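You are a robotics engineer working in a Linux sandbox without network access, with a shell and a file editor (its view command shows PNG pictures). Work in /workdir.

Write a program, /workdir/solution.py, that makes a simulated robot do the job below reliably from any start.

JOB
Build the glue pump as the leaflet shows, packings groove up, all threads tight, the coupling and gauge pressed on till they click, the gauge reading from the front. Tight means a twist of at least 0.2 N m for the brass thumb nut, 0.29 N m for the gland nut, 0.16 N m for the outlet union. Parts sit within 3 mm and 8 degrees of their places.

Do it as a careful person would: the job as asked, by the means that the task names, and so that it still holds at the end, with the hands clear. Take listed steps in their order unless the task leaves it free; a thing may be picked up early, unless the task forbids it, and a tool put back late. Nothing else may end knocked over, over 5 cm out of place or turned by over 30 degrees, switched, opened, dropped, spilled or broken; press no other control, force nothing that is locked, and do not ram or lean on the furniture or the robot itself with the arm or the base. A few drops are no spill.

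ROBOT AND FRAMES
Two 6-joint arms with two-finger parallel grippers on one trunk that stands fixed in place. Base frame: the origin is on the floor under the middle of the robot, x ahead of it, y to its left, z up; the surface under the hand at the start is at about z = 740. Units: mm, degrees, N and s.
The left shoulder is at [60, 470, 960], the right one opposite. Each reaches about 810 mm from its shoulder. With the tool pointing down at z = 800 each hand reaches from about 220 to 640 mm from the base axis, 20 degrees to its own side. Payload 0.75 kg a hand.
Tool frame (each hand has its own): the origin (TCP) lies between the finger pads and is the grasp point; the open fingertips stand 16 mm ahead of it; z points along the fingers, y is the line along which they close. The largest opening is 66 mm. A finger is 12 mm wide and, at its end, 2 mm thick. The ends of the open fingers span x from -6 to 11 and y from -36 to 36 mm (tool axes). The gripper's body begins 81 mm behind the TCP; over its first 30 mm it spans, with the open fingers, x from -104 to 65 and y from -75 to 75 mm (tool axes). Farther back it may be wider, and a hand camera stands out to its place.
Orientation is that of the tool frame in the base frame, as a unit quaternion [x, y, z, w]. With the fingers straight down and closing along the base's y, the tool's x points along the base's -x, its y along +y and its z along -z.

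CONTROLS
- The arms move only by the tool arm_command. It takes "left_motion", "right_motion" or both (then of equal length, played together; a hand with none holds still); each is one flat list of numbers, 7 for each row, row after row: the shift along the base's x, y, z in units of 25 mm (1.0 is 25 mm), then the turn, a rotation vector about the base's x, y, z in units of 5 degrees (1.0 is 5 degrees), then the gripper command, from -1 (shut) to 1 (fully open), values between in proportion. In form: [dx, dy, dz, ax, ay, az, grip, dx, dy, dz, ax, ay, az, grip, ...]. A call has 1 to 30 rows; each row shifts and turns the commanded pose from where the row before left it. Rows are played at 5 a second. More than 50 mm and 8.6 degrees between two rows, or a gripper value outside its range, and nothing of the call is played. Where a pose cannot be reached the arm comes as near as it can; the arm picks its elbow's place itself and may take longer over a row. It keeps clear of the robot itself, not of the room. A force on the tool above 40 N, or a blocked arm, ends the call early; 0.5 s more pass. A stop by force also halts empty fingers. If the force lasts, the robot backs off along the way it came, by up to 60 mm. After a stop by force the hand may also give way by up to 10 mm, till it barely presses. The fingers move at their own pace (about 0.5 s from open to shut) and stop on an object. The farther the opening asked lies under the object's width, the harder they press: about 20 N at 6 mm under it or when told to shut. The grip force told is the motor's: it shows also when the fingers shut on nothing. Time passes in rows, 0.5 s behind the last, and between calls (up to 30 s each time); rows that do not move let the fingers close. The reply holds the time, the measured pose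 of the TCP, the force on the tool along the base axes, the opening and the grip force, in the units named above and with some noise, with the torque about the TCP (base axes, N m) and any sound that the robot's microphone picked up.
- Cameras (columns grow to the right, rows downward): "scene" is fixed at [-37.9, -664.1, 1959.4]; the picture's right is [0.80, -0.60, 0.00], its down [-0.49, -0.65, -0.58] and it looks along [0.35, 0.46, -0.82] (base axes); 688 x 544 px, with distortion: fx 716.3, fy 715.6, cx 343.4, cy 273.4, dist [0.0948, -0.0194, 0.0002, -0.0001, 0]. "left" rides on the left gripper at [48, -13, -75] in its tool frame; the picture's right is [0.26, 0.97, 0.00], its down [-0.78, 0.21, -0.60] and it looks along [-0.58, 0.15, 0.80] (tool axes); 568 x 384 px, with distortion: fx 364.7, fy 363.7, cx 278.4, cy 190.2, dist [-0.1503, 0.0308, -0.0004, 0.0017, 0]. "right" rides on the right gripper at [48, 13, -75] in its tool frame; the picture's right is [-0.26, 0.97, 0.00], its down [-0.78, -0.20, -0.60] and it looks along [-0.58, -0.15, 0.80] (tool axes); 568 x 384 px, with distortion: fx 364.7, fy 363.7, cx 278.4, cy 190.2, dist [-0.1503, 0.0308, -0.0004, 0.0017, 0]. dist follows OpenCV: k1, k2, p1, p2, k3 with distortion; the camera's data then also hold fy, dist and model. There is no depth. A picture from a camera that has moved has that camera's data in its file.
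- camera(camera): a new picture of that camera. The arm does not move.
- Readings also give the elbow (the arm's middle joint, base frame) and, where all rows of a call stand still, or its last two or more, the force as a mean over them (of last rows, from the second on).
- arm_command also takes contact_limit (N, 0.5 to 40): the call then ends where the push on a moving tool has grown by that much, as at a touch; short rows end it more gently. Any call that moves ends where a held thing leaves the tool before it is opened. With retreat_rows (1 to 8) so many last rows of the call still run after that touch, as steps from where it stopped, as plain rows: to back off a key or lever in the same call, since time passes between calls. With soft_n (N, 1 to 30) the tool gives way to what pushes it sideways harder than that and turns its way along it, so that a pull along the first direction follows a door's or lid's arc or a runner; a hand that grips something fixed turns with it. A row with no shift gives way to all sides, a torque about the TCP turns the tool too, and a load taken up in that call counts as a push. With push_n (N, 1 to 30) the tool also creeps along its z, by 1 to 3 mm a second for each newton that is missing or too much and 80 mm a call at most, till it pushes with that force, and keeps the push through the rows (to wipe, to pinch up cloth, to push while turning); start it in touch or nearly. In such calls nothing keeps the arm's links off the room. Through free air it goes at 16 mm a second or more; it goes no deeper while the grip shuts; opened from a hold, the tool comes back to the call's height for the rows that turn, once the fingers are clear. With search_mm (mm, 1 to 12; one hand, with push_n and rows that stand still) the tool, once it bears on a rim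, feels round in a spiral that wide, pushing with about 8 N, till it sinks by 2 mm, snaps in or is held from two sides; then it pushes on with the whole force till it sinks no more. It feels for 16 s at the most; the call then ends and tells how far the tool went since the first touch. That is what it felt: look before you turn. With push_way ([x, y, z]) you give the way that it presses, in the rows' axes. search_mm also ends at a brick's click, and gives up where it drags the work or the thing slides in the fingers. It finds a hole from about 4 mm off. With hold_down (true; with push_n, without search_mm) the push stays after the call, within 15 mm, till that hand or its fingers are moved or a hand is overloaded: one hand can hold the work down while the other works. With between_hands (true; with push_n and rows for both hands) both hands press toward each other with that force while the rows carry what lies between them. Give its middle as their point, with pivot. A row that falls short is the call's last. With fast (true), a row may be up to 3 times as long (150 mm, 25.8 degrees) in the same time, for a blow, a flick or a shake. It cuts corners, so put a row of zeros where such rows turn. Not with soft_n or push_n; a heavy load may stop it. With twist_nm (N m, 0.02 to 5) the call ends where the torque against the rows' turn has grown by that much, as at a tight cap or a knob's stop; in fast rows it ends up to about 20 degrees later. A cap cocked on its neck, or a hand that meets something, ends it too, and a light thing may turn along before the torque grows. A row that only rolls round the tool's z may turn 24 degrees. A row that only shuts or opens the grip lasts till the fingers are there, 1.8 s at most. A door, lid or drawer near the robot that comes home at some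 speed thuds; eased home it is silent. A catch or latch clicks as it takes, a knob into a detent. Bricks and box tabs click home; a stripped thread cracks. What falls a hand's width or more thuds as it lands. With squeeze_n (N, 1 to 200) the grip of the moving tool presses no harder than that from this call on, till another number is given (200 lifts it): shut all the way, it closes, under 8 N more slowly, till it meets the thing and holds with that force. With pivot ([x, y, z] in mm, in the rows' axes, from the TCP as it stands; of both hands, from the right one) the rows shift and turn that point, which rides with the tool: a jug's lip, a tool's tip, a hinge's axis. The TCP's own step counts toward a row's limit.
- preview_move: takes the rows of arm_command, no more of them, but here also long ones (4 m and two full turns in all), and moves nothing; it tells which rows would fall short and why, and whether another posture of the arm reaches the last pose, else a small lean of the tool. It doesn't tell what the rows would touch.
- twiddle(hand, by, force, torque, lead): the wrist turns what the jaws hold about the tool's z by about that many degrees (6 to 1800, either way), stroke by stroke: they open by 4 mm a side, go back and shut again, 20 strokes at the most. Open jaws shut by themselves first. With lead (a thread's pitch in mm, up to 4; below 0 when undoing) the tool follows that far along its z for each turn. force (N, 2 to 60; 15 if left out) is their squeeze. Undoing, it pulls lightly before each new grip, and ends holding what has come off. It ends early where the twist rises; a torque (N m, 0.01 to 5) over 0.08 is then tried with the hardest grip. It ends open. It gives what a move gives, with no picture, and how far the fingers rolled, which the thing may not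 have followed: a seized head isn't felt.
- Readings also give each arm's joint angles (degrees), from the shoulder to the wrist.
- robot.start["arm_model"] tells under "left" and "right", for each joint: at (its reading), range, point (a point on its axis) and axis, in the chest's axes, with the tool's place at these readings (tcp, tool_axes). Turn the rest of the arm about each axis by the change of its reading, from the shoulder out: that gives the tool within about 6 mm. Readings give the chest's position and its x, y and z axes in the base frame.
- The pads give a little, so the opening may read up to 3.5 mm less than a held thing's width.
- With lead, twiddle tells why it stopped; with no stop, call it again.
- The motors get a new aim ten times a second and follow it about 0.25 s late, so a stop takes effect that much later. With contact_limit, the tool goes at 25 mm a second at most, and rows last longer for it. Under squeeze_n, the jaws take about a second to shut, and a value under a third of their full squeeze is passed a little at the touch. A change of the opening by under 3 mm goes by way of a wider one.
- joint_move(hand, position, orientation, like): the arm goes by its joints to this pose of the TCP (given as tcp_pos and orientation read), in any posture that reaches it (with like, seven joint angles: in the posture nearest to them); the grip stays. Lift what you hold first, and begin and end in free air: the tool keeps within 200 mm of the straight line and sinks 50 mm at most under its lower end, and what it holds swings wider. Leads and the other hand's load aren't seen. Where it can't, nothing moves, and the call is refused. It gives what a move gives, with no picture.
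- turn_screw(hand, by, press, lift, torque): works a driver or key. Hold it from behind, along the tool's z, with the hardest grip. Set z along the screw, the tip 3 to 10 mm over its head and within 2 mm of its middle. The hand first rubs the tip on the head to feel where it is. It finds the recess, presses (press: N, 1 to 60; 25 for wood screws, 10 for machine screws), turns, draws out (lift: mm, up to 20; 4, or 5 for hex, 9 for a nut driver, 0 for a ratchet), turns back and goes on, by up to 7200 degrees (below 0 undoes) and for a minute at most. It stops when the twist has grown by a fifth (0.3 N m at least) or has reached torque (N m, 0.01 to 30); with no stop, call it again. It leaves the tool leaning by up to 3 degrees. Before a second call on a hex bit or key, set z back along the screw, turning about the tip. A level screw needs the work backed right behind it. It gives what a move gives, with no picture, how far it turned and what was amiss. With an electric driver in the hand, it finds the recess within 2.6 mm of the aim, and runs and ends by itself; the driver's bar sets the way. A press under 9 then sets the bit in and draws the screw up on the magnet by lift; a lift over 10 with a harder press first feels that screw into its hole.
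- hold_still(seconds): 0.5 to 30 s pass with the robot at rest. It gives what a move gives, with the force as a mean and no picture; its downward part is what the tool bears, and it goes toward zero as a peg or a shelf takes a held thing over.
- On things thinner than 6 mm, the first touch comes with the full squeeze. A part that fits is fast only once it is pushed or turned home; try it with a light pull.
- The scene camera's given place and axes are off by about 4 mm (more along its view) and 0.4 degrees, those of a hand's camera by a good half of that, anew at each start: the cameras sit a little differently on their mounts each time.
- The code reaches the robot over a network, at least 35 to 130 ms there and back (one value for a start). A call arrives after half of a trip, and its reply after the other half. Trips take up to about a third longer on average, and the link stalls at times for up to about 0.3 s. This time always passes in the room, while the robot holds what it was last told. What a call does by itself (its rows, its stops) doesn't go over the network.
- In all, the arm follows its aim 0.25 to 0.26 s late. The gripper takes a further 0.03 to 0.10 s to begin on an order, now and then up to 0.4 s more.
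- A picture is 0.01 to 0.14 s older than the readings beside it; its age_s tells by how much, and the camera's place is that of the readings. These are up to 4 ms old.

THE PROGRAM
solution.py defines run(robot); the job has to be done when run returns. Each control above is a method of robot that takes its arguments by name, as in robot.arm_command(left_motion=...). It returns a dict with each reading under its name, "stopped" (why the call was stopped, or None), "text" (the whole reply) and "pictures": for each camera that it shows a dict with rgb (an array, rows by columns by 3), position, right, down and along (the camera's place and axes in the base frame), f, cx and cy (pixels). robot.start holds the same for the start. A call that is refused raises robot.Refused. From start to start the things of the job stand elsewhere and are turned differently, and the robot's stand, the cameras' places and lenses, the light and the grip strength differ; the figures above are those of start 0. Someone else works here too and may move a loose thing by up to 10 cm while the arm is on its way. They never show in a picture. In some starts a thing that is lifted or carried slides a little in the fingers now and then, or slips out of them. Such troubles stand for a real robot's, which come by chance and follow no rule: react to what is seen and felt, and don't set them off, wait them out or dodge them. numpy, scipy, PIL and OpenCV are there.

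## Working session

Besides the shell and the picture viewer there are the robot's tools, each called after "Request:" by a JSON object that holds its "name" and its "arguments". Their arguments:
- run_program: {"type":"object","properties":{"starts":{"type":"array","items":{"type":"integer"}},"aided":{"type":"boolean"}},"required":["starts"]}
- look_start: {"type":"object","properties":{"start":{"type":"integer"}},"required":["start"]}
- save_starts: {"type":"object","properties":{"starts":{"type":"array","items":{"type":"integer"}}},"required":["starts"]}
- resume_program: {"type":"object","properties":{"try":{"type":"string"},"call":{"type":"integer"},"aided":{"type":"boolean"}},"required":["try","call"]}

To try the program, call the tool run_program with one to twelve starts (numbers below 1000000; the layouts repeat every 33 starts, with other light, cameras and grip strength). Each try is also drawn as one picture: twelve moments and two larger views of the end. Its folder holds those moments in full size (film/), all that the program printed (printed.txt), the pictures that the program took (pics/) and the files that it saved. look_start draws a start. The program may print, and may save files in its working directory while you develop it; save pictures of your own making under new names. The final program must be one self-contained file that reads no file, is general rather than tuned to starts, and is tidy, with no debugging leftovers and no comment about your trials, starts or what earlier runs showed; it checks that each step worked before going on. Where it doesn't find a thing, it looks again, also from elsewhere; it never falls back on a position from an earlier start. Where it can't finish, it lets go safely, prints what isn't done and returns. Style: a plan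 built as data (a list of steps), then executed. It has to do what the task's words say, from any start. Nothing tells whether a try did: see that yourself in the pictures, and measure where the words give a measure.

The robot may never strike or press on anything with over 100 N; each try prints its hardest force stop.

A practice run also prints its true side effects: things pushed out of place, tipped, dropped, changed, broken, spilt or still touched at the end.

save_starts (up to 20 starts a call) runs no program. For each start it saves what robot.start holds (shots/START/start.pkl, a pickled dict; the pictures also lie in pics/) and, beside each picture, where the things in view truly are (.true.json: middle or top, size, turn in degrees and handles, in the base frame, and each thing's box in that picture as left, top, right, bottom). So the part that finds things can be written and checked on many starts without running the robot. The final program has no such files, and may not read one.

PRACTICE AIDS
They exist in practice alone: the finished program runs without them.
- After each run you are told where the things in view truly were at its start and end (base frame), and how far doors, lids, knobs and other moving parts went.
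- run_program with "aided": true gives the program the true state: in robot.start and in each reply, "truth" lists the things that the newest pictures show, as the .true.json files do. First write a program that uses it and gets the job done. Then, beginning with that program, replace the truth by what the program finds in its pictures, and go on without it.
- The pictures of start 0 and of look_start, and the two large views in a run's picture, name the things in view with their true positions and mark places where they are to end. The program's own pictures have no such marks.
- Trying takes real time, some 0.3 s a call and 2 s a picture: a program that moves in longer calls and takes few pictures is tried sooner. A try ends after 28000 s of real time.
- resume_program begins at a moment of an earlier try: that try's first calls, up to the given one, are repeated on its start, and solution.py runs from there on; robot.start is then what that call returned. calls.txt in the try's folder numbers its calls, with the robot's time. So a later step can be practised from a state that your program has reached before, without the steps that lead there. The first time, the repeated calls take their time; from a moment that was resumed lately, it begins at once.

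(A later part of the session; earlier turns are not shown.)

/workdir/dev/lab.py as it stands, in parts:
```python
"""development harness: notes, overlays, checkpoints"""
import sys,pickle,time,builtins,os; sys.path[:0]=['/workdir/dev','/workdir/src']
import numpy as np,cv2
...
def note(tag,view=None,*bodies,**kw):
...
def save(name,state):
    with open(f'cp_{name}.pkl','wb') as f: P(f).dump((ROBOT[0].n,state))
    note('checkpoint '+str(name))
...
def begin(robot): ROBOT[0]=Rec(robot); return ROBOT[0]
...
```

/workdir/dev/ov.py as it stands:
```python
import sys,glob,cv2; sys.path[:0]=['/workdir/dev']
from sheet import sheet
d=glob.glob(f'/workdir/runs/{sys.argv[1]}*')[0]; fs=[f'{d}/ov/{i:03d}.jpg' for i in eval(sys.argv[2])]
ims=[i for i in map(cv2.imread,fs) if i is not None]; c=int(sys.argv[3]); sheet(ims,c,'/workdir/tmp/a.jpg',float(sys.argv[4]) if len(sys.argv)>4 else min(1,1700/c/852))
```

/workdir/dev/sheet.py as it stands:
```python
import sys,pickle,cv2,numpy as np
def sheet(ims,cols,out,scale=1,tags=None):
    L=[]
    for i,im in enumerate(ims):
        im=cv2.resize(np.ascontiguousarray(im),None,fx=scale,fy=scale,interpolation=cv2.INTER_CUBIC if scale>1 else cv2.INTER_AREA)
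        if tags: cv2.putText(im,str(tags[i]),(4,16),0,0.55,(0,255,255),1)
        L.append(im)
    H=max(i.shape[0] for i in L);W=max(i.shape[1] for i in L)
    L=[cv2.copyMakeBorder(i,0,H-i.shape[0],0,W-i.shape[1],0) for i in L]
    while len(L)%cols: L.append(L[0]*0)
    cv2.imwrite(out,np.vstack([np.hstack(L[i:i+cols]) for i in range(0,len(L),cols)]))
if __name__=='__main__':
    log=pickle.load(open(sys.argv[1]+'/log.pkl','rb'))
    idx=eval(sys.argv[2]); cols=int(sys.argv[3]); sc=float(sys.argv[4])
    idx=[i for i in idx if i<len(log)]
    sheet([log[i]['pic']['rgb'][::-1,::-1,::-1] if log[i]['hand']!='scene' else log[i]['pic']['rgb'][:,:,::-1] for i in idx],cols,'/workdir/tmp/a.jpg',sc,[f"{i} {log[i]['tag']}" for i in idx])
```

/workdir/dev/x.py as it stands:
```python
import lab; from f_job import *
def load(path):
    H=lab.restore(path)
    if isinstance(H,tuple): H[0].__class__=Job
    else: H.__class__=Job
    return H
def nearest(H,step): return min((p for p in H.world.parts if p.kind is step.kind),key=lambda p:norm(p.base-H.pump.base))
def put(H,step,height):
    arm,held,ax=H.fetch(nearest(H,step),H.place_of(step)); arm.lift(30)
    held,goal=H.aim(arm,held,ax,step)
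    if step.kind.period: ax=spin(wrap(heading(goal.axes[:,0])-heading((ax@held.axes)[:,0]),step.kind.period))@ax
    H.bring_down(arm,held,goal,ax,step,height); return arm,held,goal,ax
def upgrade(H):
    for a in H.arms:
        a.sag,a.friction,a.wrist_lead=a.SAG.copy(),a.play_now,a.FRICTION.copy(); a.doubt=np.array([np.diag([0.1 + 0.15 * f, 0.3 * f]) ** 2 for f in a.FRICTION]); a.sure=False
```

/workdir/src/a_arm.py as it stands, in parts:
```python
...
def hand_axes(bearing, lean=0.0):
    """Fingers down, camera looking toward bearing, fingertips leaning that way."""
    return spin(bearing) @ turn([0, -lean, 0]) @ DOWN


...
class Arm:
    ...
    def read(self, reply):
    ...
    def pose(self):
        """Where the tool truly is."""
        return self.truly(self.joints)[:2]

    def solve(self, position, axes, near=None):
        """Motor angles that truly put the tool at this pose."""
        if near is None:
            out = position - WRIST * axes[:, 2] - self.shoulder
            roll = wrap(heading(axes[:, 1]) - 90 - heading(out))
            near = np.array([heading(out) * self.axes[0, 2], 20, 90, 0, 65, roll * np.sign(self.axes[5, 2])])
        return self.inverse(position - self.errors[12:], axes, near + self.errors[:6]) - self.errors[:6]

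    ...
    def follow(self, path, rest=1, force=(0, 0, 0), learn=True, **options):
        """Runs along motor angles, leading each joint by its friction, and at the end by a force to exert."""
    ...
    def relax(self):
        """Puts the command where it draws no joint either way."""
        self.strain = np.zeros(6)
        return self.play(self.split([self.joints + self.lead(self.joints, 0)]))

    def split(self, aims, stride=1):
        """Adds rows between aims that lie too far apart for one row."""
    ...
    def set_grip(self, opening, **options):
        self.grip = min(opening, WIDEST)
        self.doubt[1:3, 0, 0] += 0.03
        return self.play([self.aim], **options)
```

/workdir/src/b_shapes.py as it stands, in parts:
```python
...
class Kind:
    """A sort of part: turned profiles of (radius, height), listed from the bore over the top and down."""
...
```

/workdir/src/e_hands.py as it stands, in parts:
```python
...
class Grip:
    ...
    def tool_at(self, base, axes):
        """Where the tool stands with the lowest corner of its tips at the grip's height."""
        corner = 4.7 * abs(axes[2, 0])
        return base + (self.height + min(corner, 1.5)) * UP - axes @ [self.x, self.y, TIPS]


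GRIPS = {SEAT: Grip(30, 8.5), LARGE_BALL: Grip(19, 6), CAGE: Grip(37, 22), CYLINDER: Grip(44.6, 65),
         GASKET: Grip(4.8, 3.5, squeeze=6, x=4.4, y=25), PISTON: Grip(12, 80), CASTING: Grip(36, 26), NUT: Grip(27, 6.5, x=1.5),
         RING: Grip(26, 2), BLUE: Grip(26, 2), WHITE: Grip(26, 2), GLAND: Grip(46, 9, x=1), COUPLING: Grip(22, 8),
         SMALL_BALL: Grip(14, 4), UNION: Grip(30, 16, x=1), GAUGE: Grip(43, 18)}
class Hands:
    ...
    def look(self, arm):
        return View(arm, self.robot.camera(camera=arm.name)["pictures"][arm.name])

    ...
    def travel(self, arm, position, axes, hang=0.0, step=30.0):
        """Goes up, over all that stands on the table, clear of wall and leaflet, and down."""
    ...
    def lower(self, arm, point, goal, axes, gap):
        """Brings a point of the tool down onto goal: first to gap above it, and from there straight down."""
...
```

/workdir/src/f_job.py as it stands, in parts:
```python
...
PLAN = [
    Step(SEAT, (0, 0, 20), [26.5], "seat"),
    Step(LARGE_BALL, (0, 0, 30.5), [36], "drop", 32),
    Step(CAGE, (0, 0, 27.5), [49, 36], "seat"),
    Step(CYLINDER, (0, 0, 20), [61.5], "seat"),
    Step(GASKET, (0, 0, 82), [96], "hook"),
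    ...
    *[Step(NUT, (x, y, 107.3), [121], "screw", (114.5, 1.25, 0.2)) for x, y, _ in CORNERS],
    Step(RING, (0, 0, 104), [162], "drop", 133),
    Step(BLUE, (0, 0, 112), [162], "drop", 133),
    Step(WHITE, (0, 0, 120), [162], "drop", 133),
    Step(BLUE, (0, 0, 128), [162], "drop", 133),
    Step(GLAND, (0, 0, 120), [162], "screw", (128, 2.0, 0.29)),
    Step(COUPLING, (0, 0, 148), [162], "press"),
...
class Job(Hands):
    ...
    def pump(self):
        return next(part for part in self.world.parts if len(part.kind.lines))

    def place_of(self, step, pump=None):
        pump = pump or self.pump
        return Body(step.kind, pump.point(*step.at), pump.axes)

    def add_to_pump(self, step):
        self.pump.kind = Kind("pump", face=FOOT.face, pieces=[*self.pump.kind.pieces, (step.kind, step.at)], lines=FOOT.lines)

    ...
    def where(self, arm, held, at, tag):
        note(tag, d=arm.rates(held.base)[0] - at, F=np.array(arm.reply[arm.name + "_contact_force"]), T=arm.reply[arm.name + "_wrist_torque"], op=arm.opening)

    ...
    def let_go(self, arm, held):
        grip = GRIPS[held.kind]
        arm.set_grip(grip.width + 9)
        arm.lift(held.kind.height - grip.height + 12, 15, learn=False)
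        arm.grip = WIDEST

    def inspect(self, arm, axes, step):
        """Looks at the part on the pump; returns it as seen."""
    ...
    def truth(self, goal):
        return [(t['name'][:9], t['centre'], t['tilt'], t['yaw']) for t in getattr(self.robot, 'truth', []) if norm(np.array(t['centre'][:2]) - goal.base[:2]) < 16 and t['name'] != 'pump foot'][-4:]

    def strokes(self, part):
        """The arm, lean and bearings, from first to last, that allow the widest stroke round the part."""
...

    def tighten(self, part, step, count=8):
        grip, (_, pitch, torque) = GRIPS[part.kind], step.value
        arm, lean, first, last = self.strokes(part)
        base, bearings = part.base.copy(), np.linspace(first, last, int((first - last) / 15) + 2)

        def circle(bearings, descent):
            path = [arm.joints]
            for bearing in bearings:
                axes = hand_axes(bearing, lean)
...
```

```bash
cd /workdir && cat > dev/n.sh <<'EOF'
#!/bin/bash
# notes of a run
d=$(ls -d /workdir/runs/$1* | head -1); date; cat $d/printed.txt | tail -15 | cut -c1-300; sed 's/np.float64//g; s/np.int64//g' $d/notes.txt | cut -c1-${2:-330}; grep -v "camera" $d/replies.txt | grep -i "stopped\|sound\|click\|crack\|thud" | sed 's/[a-z]* joints allow[^]]*\]//' | cut -c1-300
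EOF
chmod +x dev/n.sh; dev/n.sh 025; python3 dev/ov.py 025 "range(1,9)" 4 2>/dev/null
```

```text
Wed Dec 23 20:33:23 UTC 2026
265 strokes  cost=22.64 arm=left lean=0 first=336 last=168
271 trim  tries=1 miss=[-0.3  0.7]
275 stroke  stopped=None turned=168.16 T=[0.45, 0.31, 0.1] F=[14.3, -16.7, -0.3] lead=[-0.5 -2.8 -0.2 -0.1 -0.8 -0.4] op=25.50 d=[-4.2  0.6 -0.7]
279 stroke  stopped=None turned=167.96 T=[0.32, 0.06, 0.06] F=[12.0, -14.8, -3.0] lead=[-0.4 -2.6 -0.5 -0.1 -0.1 -0.5] op=26.00 d=[-2.6  0.3 -1.1]
283 stroke  stopped=None turned=168.11 T=[0.39, 0.25, 0.02] F=[9.3, -12.9, -3.8] lead=[-0.4 -2.8 -0.3 -0.2 -0.2 -0.3] op=25.50 d=[-2.5  0.2 -1.6]
284 strokepic  truth=[('brass thu', [442.0, 99.0, 860.0], 0, 60.0)] #1
288 stroke  stopped=None turned=168.03 T=[0.51, 0.24, 0.03] F=[13.9, -17.5, -1.5] lead=[-0.5 -2.6 -0.6 -0.1 -0.2 -0.5] op=25.80 d=[-3.6  0.5 -1.2]
292 stroke  stopped=None turned=167.94 T=[0.33, 0.15, 0.04] F=[14.5, -19.4, -3.1] lead=[-0.4 -2.6 -0.6  0.1  0.1 -0.6] op=26.00 d=[-2.0  0.3 -1.1]
296 stroke  stopped=None turned=167.81 T=[0.28, 0.2, 0.05] F=[12.7, -15.5, -1.5] lead=[-0.4 -2.6 -0.6 -0.0  0.1 -0.7] op=25.50 d=[-2.5  0.4 -1.5]
297 strokepic  truth=[('brass thu', [442.0, 99.0, 858.0], 0, -87.0)] #2
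301 stroke  stopped=None turned=167.79 T=[0.25, -0.08, 0.0] F=[10.3, -13.7, -4.2] lead=[-0.4 -2.6 -0.7  0.0  0.2 -0.7] op=26.00 d=[-2.1  0.4 -1.9]
305 stroke  stopped=None turned=167.97 T=[0.07, -0.11, 0.03] F=[6.3, -10.6, -4.5] lead=[-0.5 -2.6 -0.8  0.0  0.1 -0.6] op=25.80 d=[-3.3  0.5 -2.3]
309 stroke  stopped=None turned=167.91 T=[0.11, -0.08, 0.01] F=[12.3, -14.9, -4.4] lead=[-0.5 -2.8 -0.6  0.2  0.3 -0.7] op=25.50 d=[-1.8  0.3 -2.8]
310 strokepic  truth=[('brass thu', [442.0, 99.0, 857.0], 0, 127.0)] #3
314 stroke  stopped=None turned=167.69 T=[0.48, 0.2, 0.01] F=[16.5, -19.7, -1.9] lead=[-0.4 -2.7 -0.7  0.0  0.4 -0.8] op=26.00 d=[-1.8  0.0 -2.7]
318 stroke  stopped=None turned=167.63 T=[0.41, 0.2, 0.05] F=[17.4, -20.9, -0.9] lead=[-0.4 -2.6 -0.8  0.1  0.5 -0.9] op=25.50 d=[-1.7  0.2 -2.5]
322 stroke  stopped=None turned=167.55 T=[-0.14, -0.35, 0.0] F=[-1.0, -3.0, -8.2] lead=[-0.5 -2.6 -0.9  0.2  0.4 -1.1] op=25.80 d=[-2.7  0.5 -2.6]
323 strokepic  truth=[('brass thu', [442.0, 99.0, 855.0], 0, -18.0)] #4
327 stroke  stopped=None turned=166.28 T=[0.13, -0.06, 0.36] F=[7.7, -10.8, -8.7] lead=[-0.3 -2.7 -0.6  0.2  0.8 -2.2] op=25.50 d=[ 0.2 -0.1 -2.8]
331 stroke  stopped=None turned=166.24 T=[-0.21, -0.3, 0.22] F=[6.2, -7.9, -8.9] lead=[-0.3 -2.5 -1.1  0.0  1.2 -2.1] op=25.50 d=[ 0.3  0.1 -2.7]
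335 stroke  stopped=stopped in row 12 (left hand): the force on the tool passed its limit at 40 N (the readings are from after the stop); the commanded pose is now the measured one turned=136.42 T=[-0.01, -0.38, -0.03] F=[-8.8, 10.0, -6.9] lead=[0.0 0.0 0.0 0.0 0.0 0.0] op=18.10 d=[13.7  5.4 -2.6]
336 strokepic  truth=[('brass thu', [442.0, 99.0, 854.0], 0, -176.0)] #5
336 checkpoint tight  
343 pump [pump [382.6 103.3 739.5] s0.42 v0.26] [thumb nut [438.4 101.5 847.3] s0.00 v0.00] moved=[ 2.2  0.6 -0.5] #6
343 inspect [thumb nut [440.5 102.3 848.7] s0.22 v1.00] [pump [382.6 103.3 739.5] s0.42 v0.26] d=[-0.1  0.2  1.9] all=[((0.21), (0.9)), ((0.22), (1.9)), ((0.2), (4.1)), ((0.1), (9.7)), ((0.09), (12.1)), ((0.07), (14.8))] truth=[('brass thu', [442.0, 99.0, 854.0], 0, -176.0)] #7
343 checkpoint s7  
335 arm_command {'twist_nm': 0.24, 'fast': True} t=540.5  | stops so far: 1, the hardest at 40 N | stopped in row 12 (left hand): the force on the tool passed its limit at 40 N (the readings are from after the stop); the commanded pose is now the measured one
```

```bash
cd /workdir && python3 - <<'EOF'
p='src/f_job.py'; s=open(p).read()
s=s[:s.index("    def tighten(")]+'''    def tighten(self, part, step):
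        grip, (_, pitch, torque) = GRIPS[part.kind], step.value
        arm, lean, first, last = self.strokes(part)
        base, turned, firm = part.base.copy(), 0.0, 0

        def turn_to(start, end, descent):
            path, count = [arm.joints], int(abs(end - start) / (14 if descent else 24)) + 1
            for bearing in np.linspace(start, end, count + 1)[1:]:
                base[2] = max(base[2] - descent * (start - end) / count / 360, TABLE + step.at[2] - 1)
                axes = hand_axes(bearing, lean)
                path.append(arm.solve(grip.tool_at(base, axes), axes, path[-1]))
            arm.go(path[1:], rest=2 if descent else 0, learn=not descent, fast=True)
            return arm.reply[arm.name + "_wrist_torque"][2]

        axes = hand_axes(first, lean)
        arm.grip = grip.open
        self.travel(arm, grip.tool_at(base, axes) + (step.entries[0] - step.at[2] + 20) * UP, axes)
        self.lower(arm, np.zeros(3), grip.tool_at(base, axes), axes, part.kind.height - grip.height + 7)
        while firm < 3 and turned < 3000:
            arm.set_grip(0, squeeze_n=200)
            bearing, twists = first, []
            ends = [first - 24] if firm else np.linspace(first, last, int((first - last) / 61) + 2)[1:]
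            for end in ends:
                twists.append(turn_to(bearing, end, pitch))
                turned, bearing = turned + bearing - end, end
                if twists[-1] > 0.06 + 0.6 * torque:
                    break
            firm = firm + 1 if twists[-1] > 0.06 + 0.6 * torque else 0
            note("stroke", turned=turned, twists=twists, F=arm.reply[arm.name + "_contact_force"], lead=arm.aim - arm.joints, op=arm.opening, d=arm.pose()[0] - grip.tool_at(base, arm.pose()[1]))
            if firm == 1 or (_ := _ + 1) % 3 < 1:
                note("strokepic", self.look(arm), truth=self.truth(part))
            arm.set_grip(grip.width + 10)
            turn_to(bearing, first, 0)
        return arm, axes
'''
open(p,'w').write(s)
EOF
cat > solution.py <<'EOF'
import sys; sys.path[:0]=['/workdir/dev','/workdir/src']
from x import *
def run(robot):
    robot=lab.begin(robot); H=load('/workdir/runs/025_start19/cp_s7.pkl')
    for i in (10,11,12,13):
        step=PLAN[i]; arm,held,goal,ax=put(H,step,step.value); H.let_go(arm,held); seen=H.inspect(arm,ax,step); H.add_to_pump(step); lab.save(f's{i}',H)
    step=PLAN[14]; arm,held,goal,ax=put(H,step,step.value[0]); H.let_go(arm,held); seen=H.inspect(arm,ax,step); lab.save(f'on14',(H,seen))
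    note('truth',t=[t for t in robot.truth if 'gland' in t['name']])
EOF
```

```text
(no output)
```

Request:
{"name": "resume_program", "arguments": {"try": "025_start19", "call": 343, "aided": true}}

```text
start 19: the program ran to its end; ended at 772 s after 140 calls; force stops 1, the hardest at 40 N; side effects: none; picture: runs/026_start19/film.png
truly, at the start (base frame, mm): pump foot middle [397.0, 100.0, 800.0], turned -91.0 degrees; ceramic valve seat middle [217.0, 198.0, 748.0], turned -48.0 degrees; large steel ball middle [413.0, 657.0, 749.0], turned -103.0 degrees; brass ball cage middle [277.0, 220.0, 757.0], turned 3.0 degrees; pump cylinder middle [348.0, 336.0, 778.0], turned -75.0 degrees; orange gasket middle [452.0, 314.0, 744.0], turned 13.0 degrees; pump piston middle [291.0, 506.0, 790.0], turned 47.0 degrees; top casting middle [507.0, 471.0, 761.0], turned 124.0 degrees; support ring middle [539.0, -250.0, 744.0], turned -77.0 degrees; blue packing middle [403.0, -132.0, 744.0], turned -72.0 degrees; white packing middle [277.0, -245.0, 744.0], turned -116.0 degrees; blue packing middle [341.0, -83.0, 744.0], turned -111.0 degrees; small steel ball middle [490.0, 175.0, 747.0], turned 104.0 degrees; brass thumb nut middle [247.0, -18.0, 747.0], turned -84.0 degrees; brass thumb nut middle [241.0, -141.0, 747.0], turned 16.0 degrees; brass thumb nut middle [297.0, -32.0, 747.0], turned 164.0 degrees
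truly, at the end (base frame, mm): pump foot middle [397.0, 100.0, 800.0], turned -91.0 degrees; pump cylinder middle [384.0, 101.0, 798.0], turned -93.0 degrees; orange gasket middle [384.0, 101.0, 826.0], turned -11.0 degrees; pump piston middle [384.0, 101.0, 852.0], turned -8.0 degrees; top casting middle [377.0, 113.0, 851.0], turned 28.0 degrees; small steel ball middle [490.0, 175.0, 747.0], turned 104.0 degrees; brass thumb nut middle [247.0, -18.0, 747.0], turned -84.0 degrees; brass thumb nut middle [241.0, -141.0, 747.0], turned 16.0 degrees; brass thumb nut middle [442.0, 99.0, 854.0], turned -176.0 degrees; gland nut middle [384.0, 100.0, 880.0], turned -85.0 degrees; red rod coupling middle [208.0, -257.0, 753.0], turned -64.0 degrees; outlet union middle [508.0, -18.0, 762.0], turned -104.0 degrees; pressure gauge middle [466.0, -198.0, 755.0], turned 4.0 degrees; ball holder middle [267.0, 355.0, 746.0], turned -90.0 degrees; leaflet middle [666.0, 115.0, 873.0], turned -82.0 degrees
```

```bash
cd /workdir && dev/n.sh 026; python3 dev/ov.py 026 "[i for i in range(1,26) if i%5!=2]" 4 2>/dev/null
```

```text
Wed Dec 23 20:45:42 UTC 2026
343 plan  kind=support ring arm=right lean=36 cost=((34.40648588070705), (84), (156)) relay=None least=9.41
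350 pick [support ring [ 537.3 -245.0  740.0] s0.68 v1.00] moved=[-0.0  1.9 -0.0] yaw=0.00 #1
353 trim  tries=2 miss=[-0.4  0.5]
356 grip  opening=24.50 force=20.90 miss=[ 2.4 -1.1  2.5]
362 held [support ring [368.0 101.5 928.3] s0.68 v0.77] moved=[-2.0 -0.6  1.0] tilt=[ 0.3 -1.3 -1.6] #2
362 aim [pump [379.9 105.4 740.0] s0.55 v0.69] [support ring [368.0 101.5 928.3] s0.00 v0.00] moved=[-0.5  2.8  0.0] #3
366 trim  tries=2 miss=[ 0.0 -0.0]
366 hover  d=[0.2 0.5 6.6] F=[-1.0 -2.0 -0.7] T=[-0.31, 0.28, 0.01] op=24.50
367 sunk  d=[ 1.0  0.8 -3.7] F=[-0.3 -1.3  5.3] T=[-0.39, 0.12, 0.05] op=24.50
368 down  d=[0.6 0.8 1.7] F=[3.3 4.3 5.5] T=[-0.37, 0.13, 0.02] op=24.50
374 pump [pump [379.5 103.9 740.0] s0.50 v0.46] [support ring [380.4 102.6 844.0] s0.00 v0.00] moved=[-0.9  1.3  0.0] #4
374 inspect [support ring [379.5 103.9 858.3] s0.23 v0.28] [pump [379.5 103.9 740.0] s0.50 v0.46] d=[ 0.0 -0.0 14.3] all=[(0.0, (0.0)), (0.0, (3.0)), (0.0, (6.0)), ((0.2), (9.2)), ((0.2), (10.1)), ((0.23), (14.3))] truth=[('orange ga', [384.0, 101.0, 826.0], 0, -11.0), ('pump pist', [384.0, 101.0, 852.0], 0, -8.0), ('top casti',
374 checkpoint s10  
374 plan  kind=blue packing arm=right lean=36 cost=((33.99835750873291), (132), (156)) relay=None least=9.00
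377 pick [blue packing [338.0 -79.8 740.0] s0.61 v1.00] moved=[-0.2  0.3 -0.0] yaw=-0.00 #6
378 trim  tries=0 miss=[-0.0 -0.7]
381 grip  opening=25.10 force=20.60 miss=[1.5 1.8 1.0]
387 held [blue packing [368.0 103.3 932.5] s0.42 v0.81] moved=[-1.5 -0.3  1.2] tilt=[ 0.2 -0.5 -1.2] #7
387 aim [pump [380.4 105.2 740.1] s0.51 v0.62] [blue packing [368.0 103.3 932.5] s0.00 v0.00] moved=[-0.0  2.6  0.1] #8
389 trim  tries=0 miss=[-0.5 -0.1]
389 hover  d=[0.7 0.5 5.7] F=[2.7 4.5 6.4] T=[-0.4, 0.18, 0.01] op=25.10
390 sunk  d=[ 0.4 -0.6 -7.7] F=[-1.2  0.2  5.1] T=[-0.03, -0.05, -0.01] op=25.10
391 down  d=[-0.6  0.4  0.2] F=[2.6 5.0 6.6] T=[-0.4, 0.09, 0.01] op=25.10
397 pump [pump [379.5 104.1 740.0] s0.50 v0.45] [blue packing [380.4 102.6 852.0] s0.00 v0.00] moved=[-0.9  1.5 -0.0] #9
397 inspect [blue packing [379.4 104.1 863.9] s0.29 v0.63] [pump [379.5 104.1 740.0] s0.50 v0.45] d=[-0.1 -0.0 11.9] all=[((0.25), (0.4)), ((0.25), (3.5)), ((0.17), (4.7)), ((0.17), (7.9)), ((0.29), (11.9)), ((0.23), (14.8))] truth=[('pump pist', [384.0, 101.0, 852.0], 0, -8.0), ('top casti', [377.0, 113.0, 851.0], 0, 28.0), ('s
397 checkpoint s11  
397 plan  kind=white packing arm=right lean=36 cost=((34.4694523996383), (144), (156)) relay=None least=9.47
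400 pick [white packing [ 274.8 -242.3  740.0] s0.74 v1.00] moved=[0.2 0.4 0.0] yaw=-0.00 #11
406 trim  tries=5 miss=[ 0.5 -0.4]
409 grip  opening=24.50 force=20.80 miss=[0.6 0.3 1.1]
415 held [white packing [367.6  99.9 924.7] s0.58 v0.78] moved=[-1.1 -0.2  0.8] tilt=[ 0.1  0.0 -0.5] #12
415 aim [pump [380.2 105.2 740.1] s0.55 v0.77] [white packing [367.6  99.9 924.7] s0.00 v0.00] moved=[-0.2  2.5  0.1] #13
419 trim  tries=2 miss=[0.2 0.3]
419 hover  d=[ 0.0 -0.0  4.4] F=[3.6 4.7 0.2] T=[-0.25, 0.19, 0.0] op=24.50
420 sunk  d=[-0.1 -0.3 -6.5] F=[ -8.1 -12.3   0.6] T=[0.24, -0.26, -0.02] op=24.50
421 down  d=[ 0.5 -0.7  0.3] F=[4.1 4.6 6.3] T=[-0.41, 0.14, 0.01] op=24.50
427 pump [pump [379.7 104.0 739.8] s0.45 v0.44] [white packing [380.4 102.6 860.0] s0.00 v0.00] moved=[-0.7  1.4 -0.2] #14
427 inspect [white packing [379.5 104.1 863.3] s0.68 v0.63] [pump [379.7 104.0 739.8] s0.45 v0.44] d=[-0.1  0.1  3.4] all=[((0.42), (0.4)), ((0.68), (3.4)), ((0.36), (5.9)), ((0.33), (8.7)), ((0.31), (11.3)), ((0.2), (14.1))] truth=[('top casti', [377.0, 113.0, 851.0], 0, 28.0), ('support r', [384.0, 101.0, 851.0], 0, -91.0), ('
427 checkpoint s12  
427 plan  kind=blue packing arm=right lean=36 cost=((34.85437250332826), (120), (156)) relay=None least=9.85
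430 pick [blue packing [ 399.4 -128.5  740.0] s0.63 v1.00] moved=[-0.4  0.3 -0.0] yaw=-0.00 #16
431 trim  tries=0 miss=[-0.2  0.8]
434 grip  opening=24.50 force=21.10 miss=[0.7 0.3 1.3]
440 held [blue packing [367.2 100.7 926.6] s0.44 v0.79] moved=[-1.4 -0.2  1.3] tilt=[ 0.0 -0.5 -0.3] #17
440 aim [pump [380.3 105.5 740.0] s0.55 v0.75] [blue packing [367.2 100.7 926.6] s0.00 v0.00] moved=[-0.1  2.9  0.0] #18
447 trim  tries=5 miss=[-0.3 -0.2]
447 hover  d=[0.5 0.5 4.2] F=[0.7 1.9 0.0] T=[-0.39, 0.17, 0.04] op=24.50
448 sunk  d=[ 0.4  1.3 -5.3] F=[-2.4 -3.2  2.7] T=[0.01, -0.1, 0.0] op=24.50
449 down  d=[ 0.9 -0.0 -0.2] F=[0.8 4.7 5.6] T=[-0.15, 0.0, 0.02] op=24.50
455 pump [pump [379.6 104.0 740.0] s0.45 v0.40] [blue packing [380.4 102.6 868.0] s0.00 v0.00] moved=[-0.8  1.3  0.0] #19
455 inspect [blue packing [379.6 104.0 871.3] s0.53 v0.79] [pump [379.6 104.0 740.0] s0.45 v0.40] d=[-0.0  0.0  3.3] all=[((0.25), (0.0)), ((0.53), (3.3)), ((0.3), (4.5)), ((0.14), (8.6)), ((0.24), (11.3)), ((0.14), (14.4))] truth=[('support r', [384.0, 101.0, 851.0], 0, -91.0), ('blue pack', [384.0, 101.0, 875.0], 0, -127.0), (
455 checkpoint s13  
455 plan  kind=gland nut arm=right lean=36 cost=((34.658939269820316), (84), (156)) relay=None least=9.66
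458 pick [gland nut [469.1 -97.7 740.0] s0.72 v1.00] moved=[-0.0  1.1  0.0] yaw=0.00 #21
463 trim  tries=4 miss=[ 0.3 -0.1]
466 grip  opening=45.80 force=21.50 miss=[1.0 0.1 1.0]
472 held [gland nut [336.6 104.8 928.0] s0.82 v0.82] moved=[-0.5 -0.2 -0.9] tilt=[ 0.1  0.5 -0.5] #22
472 aim [pump [379.9 104.2 740.3] s0.41 v0.88] [gland nut [336.6 104.8 928.0] s0.00 v0.00] moved=[-0.5  1.6  0.3] #23
475 trim  tries=1 miss=[ 0.2 -0.2]
475 hover  d=[0.0 0.5 4.4] F=[ 3.9  7.0 -2.1] T=[-0.21, 0.12, 0.01] op=45.80
476 sunk  d=[ 0.2  0.4 -5.9] F=[ -9.2 -15.1  -1.1] T=[0.27, -0.26, 0.0] op=45.80
477 down  d=[-0.1 -0.1  1.5] F=[3.9 6.8 6.9] T=[-0.4, 0.16, 0.07] op=45.80
483 pump [pump [379.8 103.9 740.0] s0.40 v0.30] [gland nut [380.4 102.6 860.0] s0.00 v0.00] moved=[-0.6  1.3  0.0] #24
483 inspect [gland nut [379.6 104.2 868.9] s0.73 v0.91] [pump [379.8 103.9 740.0] s0.40 v0.30] d=[-0.2  0.3  8.9] all=[((0.08), (0.3)), ((0.11), (2.9)), ((0.52), (8.6)), ((0.73), (8.9)), ((0.14), (11.7)), ((0.13), (13.7))] truth=[('blue pack', [384.0, 101.0, 875.0], 0, -127.0), ('white pac', [384.0, 101.0, 867.0], 0, 169.0), ('b
483 checkpoint on14  
483 truth  t=[{'name': 'gland nut', 'centre': [384.0, 100.0, 880.0], 'size': [46.0, 46.0, 22.0], 'yaw': -85.0, 'tilt': 0, 'foot_top_z': [869.0, 891.0]}]
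```

View /workdir/tmp/a.jpg

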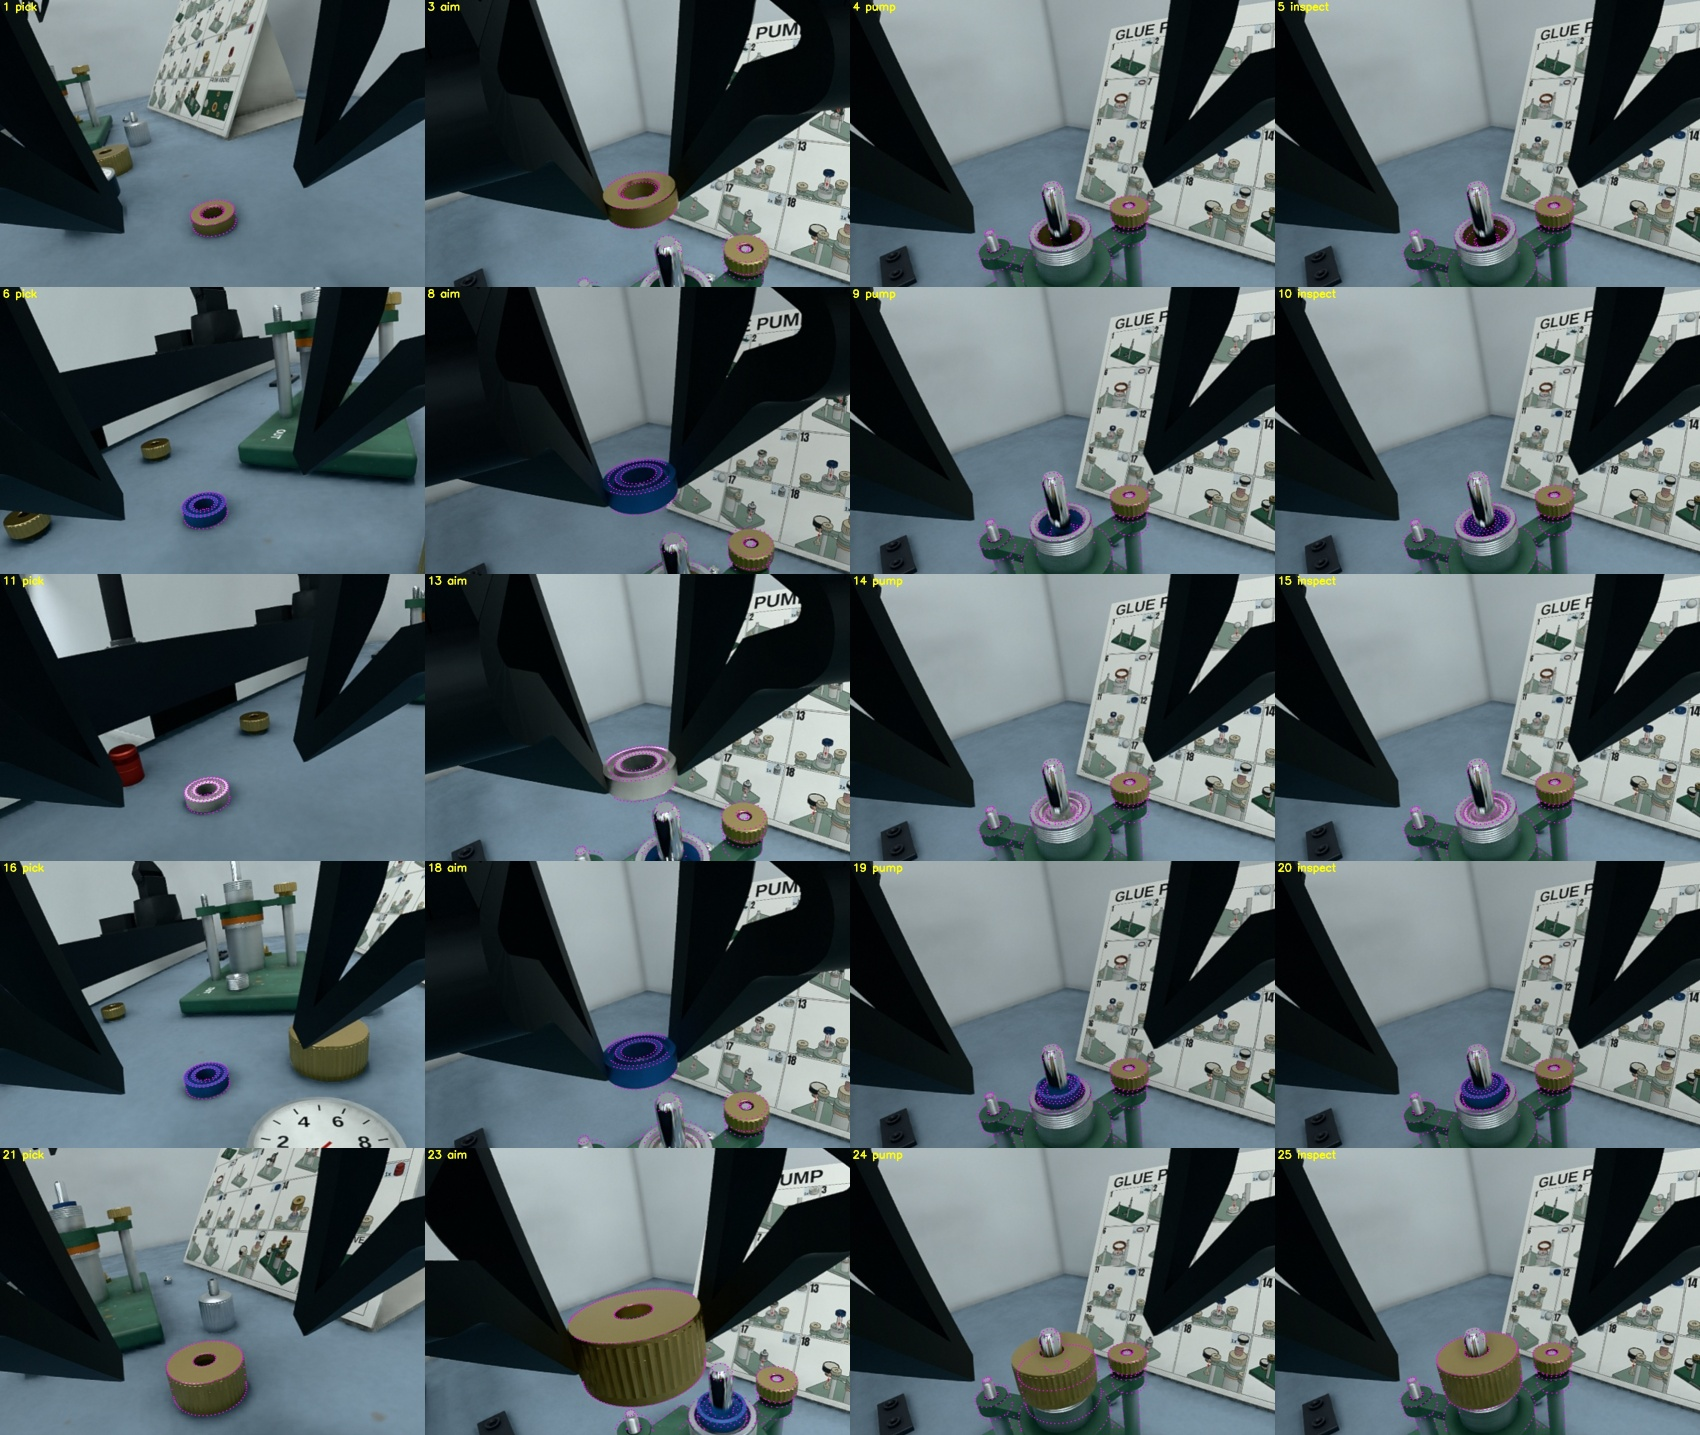

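```bash
cd /workdir && python3 - <<'EOF'
p='src/f_job.py'; s=open(p).read()
s=s.replace("if firm == 1 or (_ := _ + 1) % 3 < 1:","if firm == 1 or turned // 180 % 3 < 1:")
s=s.replace("(0, 0, 104)","(0, 0, 107)").replace("(0, 0, 112)","(0, 0, 115)").replace("(WHITE, (0, 0, 120)","(WHITE, (0, 0, 123)").replace("(0, 0, 128)","(0, 0, 131)").replace("(128, 2.0, 0.29)","(129, 1.5, 0.29)")
s+='''
    def press(self, arm, held, goal, step):
        for force in 8, 14, 20, 26:
            stopped = arm.follow([arm.joints] * 3, force=(0, 0, -force))
            self.where(arm, held, goal.base, "press")
            note("pressed", self.look(arm), force=force, truth=self.truth(goal), text=[l for l in arm.reply["text"].split("\\n") if "click" in l])
            if stopped or "click" in arm.reply["text"]:
                break
        arm.relax()
'''
open(p,'w').write(s)
EOF
cat > solution.py <<'EOF'
import sys; sys.path[:0]=['/workdir/dev','/workdir/src']
from x import *
def run(robot):
    robot=lab.begin(robot); H,seen=load('/workdir/runs/026_start19/cp_on14.pkl')
    H.pump.kind=Kind('pump',face=FOOT.face,pieces=[*FOOT.pieces]+[(s.kind,s.at) for s in PLAN[:8]+PLAN[10:14]],lines=FOOT.lines)
    step=PLAN[14]; seen.base[:2]=H.place_of(step).base[:2]; arm,ax=H.tighten(seen,step); H.let_go(arm,seen); H.inspect(arm,ax,step); H.add_to_pump(step); lab.save('s14',H)
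    step=PLAN[15]; arm,held,goal,ax=put(H,step,152); H.press(arm,held,goal,step); H.let_go(arm,held); H.inspect(arm,ax,step); H.add_to_pump(step); lab.save('s15',H)
    step=PLAN[16]; arm,held,goal,ax=put(H,step,step.value); H.let_go(arm,held); H.inspect(arm,ax,step); H.add_to_pump(step); lab.save('s16',H)
    step=PLAN[17]; arm,held,goal,ax=put(H,step,step.value[0]); H.let_go(arm,held); seen=H.inspect(arm,ax,step); lab.save(f'on17',(H,seen))
EOF
```

```text
(no output)
```

Request:
{"name": "resume_program", "arguments": {"try": "026_start19", "call": 483, "aided": true}}

```text
start 19: the program ran to its end; ended at 1054 s after 170 calls; force stops 1, the hardest at 40 N; side effects: none; picture: runs/027_start19/film.png
truly, at the start (base frame, mm): pump foot middle [397.0, 100.0, 800.0], turned -91.0 degrees; ceramic valve seat middle [217.0, 198.0, 748.0], turned -48.0 degrees; large steel ball middle [413.0, 657.0, 749.0], turned -103.0 degrees; brass ball cage middle [277.0, 220.0, 757.0], turned 3.0 degrees; pump cylinder middle [348.0, 336.0, 778.0], turned -75.0 degrees; orange gasket middle [452.0, 314.0, 744.0], turned 13.0 degrees; pump piston middle [291.0, 506.0, 790.0], turned 47.0 degrees; top casting middle [507.0, 471.0, 761.0], turned 124.0 degrees; support ring middle [539.0, -250.0, 744.0], turned -77.0 degrees; blue packing middle [403.0, -132.0, 744.0], turned -72.0 degrees; white packing middle [277.0, -245.0, 744.0], turned -116.0 degrees; blue packing middle [341.0, -83.0, 744.0], turned -111.0 degrees; small steel ball middle [490.0, 175.0, 747.0], turned 104.0 degrees; brass thumb nut middle [247.0, -18.0, 747.0], turned -84.0 degrees; brass thumb nut middle [241.0, -141.0, 747.0], turned 16.0 degrees; brass thumb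 nut middle [297.0, -32.0, 747.0], turned 164.0 degrees
truly, at the end (base frame, mm): pump foot middle [397.0, 100.0, 800.0], turned -91.0 degrees; pump cylinder middle [383.0, 101.0, 798.0], turned -93.0 degrees; orange gasket middle [383.0, 101.0, 826.0], turned -11.0 degrees; pump piston middle [383.0, 100.0, 852.0], turned -10.0 degrees; top casting middle [377.0, 113.0, 851.0], turned 28.0 degrees; small steel ball middle [392.0, 3.0, 777.0], turned -26.0 degrees; brass thumb nut middle [247.0, -18.0, 747.0], turned -84.0 degrees; brass thumb nut middle [241.0, -141.0, 747.0], turned 16.0 degrees; brass thumb nut middle [442.0, 99.0, 854.0], turned -176.0 degrees; gland nut middle [384.0, 100.0, 874.0], turned -112.0 degrees; red rod coupling middle [383.0, 100.0, 904.0], turned -161.0 degrees; outlet union middle [392.0, 3.0, 787.0], turned -78.0 degrees; pressure gauge middle [466.0, -198.0, 755.0], turned 4.0 degrees; ball holder middle [267.0, 355.0, 746.0], turned -90.0 degrees; leaflet middle [666.0, 115.0, 873.0], turned -82.0 degrees
```

```bash
cd /workdir && sed -i "s/\[-4:\]/[-2:]/" src/f_job.py; dev/n.sh 027 | sed 's/truth=.*\((.*(.*\)/\1/' ; python3 dev/ov.py 027 "range(1,26)" 5 2>/dev/null
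```

```text
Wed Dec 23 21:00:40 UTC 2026
483 strokes  cost=26.62 arm=left lean=0 first=396 last=216
488 trim  tries=0 miss=[-0.2  0.6]
494 stroke  turned=180.00 twists=[0.08, 0.12, 0.12] F=[15.3, -16.9, -0.3] lead=[ 0.1 -2.6 -0.1 -0.1 -0.1 -0.3] op=45.80 d=[-0.2  0.3 -0.5]
500 stroke  turned=360.00 twists=[0.12, 0.11, 0.06] F=[15.6, -18.3, -0.5] lead=[ 0.1 -2.6 -0.2  0.2 -0.1 -0.3] op=45.80 d=[ 0.5  0.5 -0.2]
506 stroke  turned=540.00 twists=[0.14, 0.09, 0.04] F=[5.4, -7.3, -0.3] lead=[-0.0 -2.4 -0.3 -0.2 -0.0 -0.3] op=45.80 d=[-1.0 -0.3  0.8]
507 strokepic  ('blue pack', [384.0, 100.0, 859.0], 0, 179.0), ('gland nut', [384.0, 100.0, 877.0], 0, 95.0)] #1
513 stroke  turned=720.00 twists=[0.09, 0.12, 0.07] F=[14.4, -17.3, -0.1] lead=[-0.1 -2.5 -0.3  0.0  0.2 -0.2] op=45.80 d=[-0.8 -0.3 -0.4]
519 stroke  turned=900.00 twists=[0.06, 0.14, 0.05] F=[11.6, -14.5, 0.2] lead=[-0.0 -2.5 -0.3  0.0  0.1 -0.5] op=45.80 d=[-0.4  0.1 -0.0]
525 stroke  turned=1080.00 twists=[0.09, 0.14, 0.05] F=[9.9, -12.7, 0.0] lead=[-0.0 -2.4 -0.5  0.0  0.1 -0.2] op=45.80 d=[-0.5  0.0 -0.2]
526 strokepic  ('blue pack', [384.0, 101.0, 859.0], 0, 179.0), ('gland nut', [384.0, 101.0, 875.0], 0, -86.0)] #2
532 stroke  turned=1260.00 twists=[0.13, 0.12, 0.14] F=[16.3, -19.6, 0.3] lead=[ 0.0 -2.4 -0.4 -0.2  0.2 -0.3] op=45.80 d=[-0.7 -0.2  0.1]
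538 stroke  turned=1440.00 twists=[0.13, 0.14, 0.25] F=[11.8, -14.6, 0.1] lead=[ 0.0 -2.6 -0.4 -0.1  0.2 -1.0] op=45.60 d=[-0.6  0.2 -0.8]
539 strokepic  ('blue pack', [384.0, 101.0, 859.0], 0, 179.0), ('gland nut', [384.0, 101.0, 874.0], 0, -86.0)] #3
543 stroke  turned=1464.00 twists=[0.19] F=[-12.8, 15.0, -0.1] lead=[ 0.0 -0.0 -1.1  0.1  0.2 -0.9] op=44.30 d=[0.4 0.4 0.6]
547 stroke  turned=1524.00 twists=[0.46] F=[-17.6, 17.5, 5.1] lead=[-0.1 -0.1 -1.4 -0.3 -1.1 -1.7] op=44.30 d=[-6.0  2.7 -0.7]
548 strokepic  ('blue pack', [384.0, 101.0, 859.0], 0, 179.0), ('gland nut', [384.0, 100.0, 874.0], 0, -111.0)] #4
552 stroke  turned=1548.00 twists=[0.55] F=[-14.8, 13.7, 3.2] lead=[ 0.0 -0.0 -1.0 -0.4 -0.4 -2.2] op=45.40 d=[-1.8 -0.2  1.3]
556 stroke  turned=1572.00 twists=[0.51] F=[-11.5, 10.9, 2.8] lead=[-0.0 -0.1 -1.1 -0.4 -0.2 -2.1] op=45.20 d=[-2.2 -0.5 -0.5]
564 pump [pump [379.5 103.8 738.8] s0.41 v0.51] [gland nut [380.4 102.6 860.0] s0.00 v0.00] moved=[-0.9  1.2 -1.2] #5
564 inspect [gland nut [378.8 102.8 862.1] s0.77 v0.94] [pump [379.5 103.8 738.8] s0.41 v0.51] d=[-0.7 -1.0  3.3] all=[((0.77), (3.2)), ((0.77), (3.3)), ((0.77), (3.3)), ((0.2), (10.2)), ((0.19), (12.2)), ((0.27), (16.2))] ('white pac', [384.0, 101.0, 867.0], 0, 169.0), ('b
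564 checkpoint s14  
564 plan  kind=coupling arm=right lean=29 cost=((45.78995938034689), (156), (156)) relay=None least=20.79
569 pick [coupling [ 205.7 -254.5  740.0] s0.50 v1.00] moved=[ 0.5  0.0 -0.0] yaw=0.00 #7
570 trim  tries=0 miss=[-0.7 -0.1]
573 grip  opening=20.90 force=20.70 miss=[1.4 2.0 0.2]
579 held [coupling [368.2 101.8 924.6] s0.58 v0.69] moved=[-2.2 -0.3  1.7] tilt=[ 0.1 -0.5 -0.6] #8
579 aim [pump [380.5 106.6 740.5] s0.40 v0.75] [coupling [368.2 101.8 924.6] s0.00 v0.00] moved=[0.1 4.0 0.5] #9
581 trim  tries=0 miss=[ 0.2 -0.2]
581 hover  d=[0.0 0.5 4.5] F=[2.3 5.4 5.6] T=[-0.39, 0.14, 0.05] op=20.90
582 sunk  d=[-0.1 -0.8 -5.0] F=[-12.4 -22.2   0.8] T=[0.38, -0.15, -0.02] op=20.90
583 down  d=[ 0.4 -0.1  3.9] F=[15.9 28.3  3.0] T=[-0.37, 0.18, -0.01] op=20.90
584 press  d=[-0.4 -2.3  5.2] F=[12.8 22.1 12.2] T=[0.12, -0.11, 0.01] op=20.90
585 pressed  force=8 ('gland nut', [384.0, 100.0, 874.0], 0, -111.0), ('red rod c', [383.0, 99.0, 907.0], 4, -156.0)] text=[] #10
586 press  d=[-1.4 -4.5  1.4] F=[ 6.8 10.7 16.4] T=[0.6, -0.28, -0.03] op=21.10
587 pressed  force=14 ('gland nut', [384.0, 100.0, 874.0], 0, -111.0), ('red rod c', [382.0, 98.0, 905.0], 13, -159.0)] text=[] #11
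588 press  d=[ -4.0  -9.7 -10.2] F=[ -8.3 -13.7  -4.1] T=[0.37, -0.12, -0.03] op=15.20
589 pressed  force=20 ('gland nut', [384.0, 100.0, 874.0], 0, -111.0), ('red rod c', [384.0, 101.0, 904.0], 5, -160.0)] text=[] #12
596 pump [pump [380.0 103.9 739.9] s0.37 v0.40] [coupling [380.4 102.6 888.0] s0.00 v0.00] moved=[-0.4  1.2 -0.1] #13
596 inspect [coupling [379.8 105.8 889.3] s0.58 v1.00] [pump [380.0 103.9 739.9] s0.37 v0.40] d=[-0.1  2.0  1.4] all=[((0.58), (1.4)), ((0.53), (1.7)), ((0.27), (5.6)), ((0.2), (8.3)), ((0.15), (13.0)), ((0.15), (13.6))] ('blue pack', [384.0, 101.0, 859.0], 0, 179.0), ('glan
596 checkpoint s15  
596 plan  kind=small ball arm=left lean=0 cost=((67.28683810916424), (180), (144)) relay=None least=42.29
602 pick [small ball [486.3 177.8 740.0] s0.84 v1.00] moved=[-0.1 -0.2 -0.0] yaw=-0.00 #15
603 trim  tries=0 miss=[ 0.0 -0.6]
605 grip  opening=12.30 force=20.90 miss=[-1.5  1.5 -1.8]
612 aim [pump [381.7 102.8 740.0] s0.60 v0.94] [small ball [390.4  12.3 802.1] s0.00 v0.00] moved=[ 1.3  0.1 -0.0] #16
613 trim  tries=0 miss=[0.3 0.3]
615 down  d=[-1.4  0.7 -0.1] F=[ 4.0 -6.2  5.3] T=[0.24, 0.19, 0.02] op=12.30
621 pump [pump [381.6 103.3 739.8] s0.30 v0.34] [small ball [387.2   5.5 770.0] s0.00 v0.00] moved=[ 1.2  0.7 -0.2] #17
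621 inspect [small ball [388.1   6.0 770.0] s0.73 v1.00] [pump [381.6 103.3 739.8] s0.30 v0.34] d=[ 0.1 -0.1  0.2] all=[((0.73), (0.2)), ((0.52), (2.4)), ((0.36), (5.5)), ((0.26), (8.7)), ((0.29), (12.3)), ((0.25), (15.7))] truth=[('small ste', [392.0, 3.0, 777.0], 22, -23.0)] #18
621 checkpoint s16  
621 plan  kind=outlet union arm=right lean=29 cost=((38.044532251136296), (48), (168)) relay=None least=13.04
627 pick [outlet union [504.9 -13.0 740.0] s0.49 v1.00] moved=[0.6 1.4 0.0] yaw=0.00 #19
628 trim  tries=0 miss=[ 0.1 -0.7]
630 grip  opening=29.30 force=20.60 miss=[-1.4  0.1 -1.0]
636 held [outlet union [353.5  -4.5 810.5] s0.65 v0.78] moved=[ 0.1 -0.3 -1.1] tilt=[ 0.1  0.1 -0.7] #20
636 aim [pump [381.1 104.0 739.7] s0.65 v1.00] [outlet union [353.5  -4.5 810.5] s0.00 v0.00] moved=[ 0.7  1.3 -0.3] #21
639 trim  tries=1 miss=[-0.4  0.2]
639 hover  d=[1.4 1.0 5.2] F=[-1.6 -1.8 -2.1] T=[-0.15, 0.21, 0.07] op=29.30
640 sunk  d=[ 0.4 -1.1 -6.2] F=[-4.2 -4.5  5.1] T=[-0.22, 0.07, 0.09] op=29.30
644 trim  tries=3 miss=[-0.0 -0.2]
644 hover  d=[1.1 1.5 5.4] F=[ 1.1  1.5 -2.1] T=[-0.2, 0.37, 0.12] op=29.30
645 sunk  d=[-0.1  0.0 -3.3] F=[-3.3 -2.3  5.2] T=[-0.21, 0.15, 0.1] op=29.30
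647 wiggled  d=[ 0.3 -0.7 -7.1] F=[-4.3 -5.1  3.7] T=[0.05, -0.31, -0.12] op=29.30
647 down  d=[ 0.3 -0.7 -1.1] F=[-4.3 -5.1  3.7] T=[0.05, -0.31, -0.12] op=29.30
653 pump [pump [379.3 103.8 740.3] s0.31 v0.80] [outlet union [387.2   5.5 761.0] s0.00 v0.00] moved=[-1.1  1.2  0.3] #22
653 inspect [outlet union [385.4   7.0 766.4] s0.23 v1.00] [pump [379.3 103.8 740.3] s0.31 v0.80] d=[0.1 0.4 5.1] all=[((0.19), (1.3)), ((0.2), (3.3)), ((0.23), (5.1)), ((0.15), (8.6)), ((0.14), (12.5)), ((0.12), (14.6))] ('small ste', [392.0, 3.0, 777.0], 23, -26.0), ('outlet un', [392.0, 3.0, 787.0], 0, -78.0)] #23
653 checkpoint on17  
588 arm_command {} t=937.8  | heard: snap | stops so far: 2, the hardest at 40 N | stopped in row 4 (right hand): the force on the tool passed its limit at 40 N (the readings are from after the stop); the commanded pose is now the measured one
```

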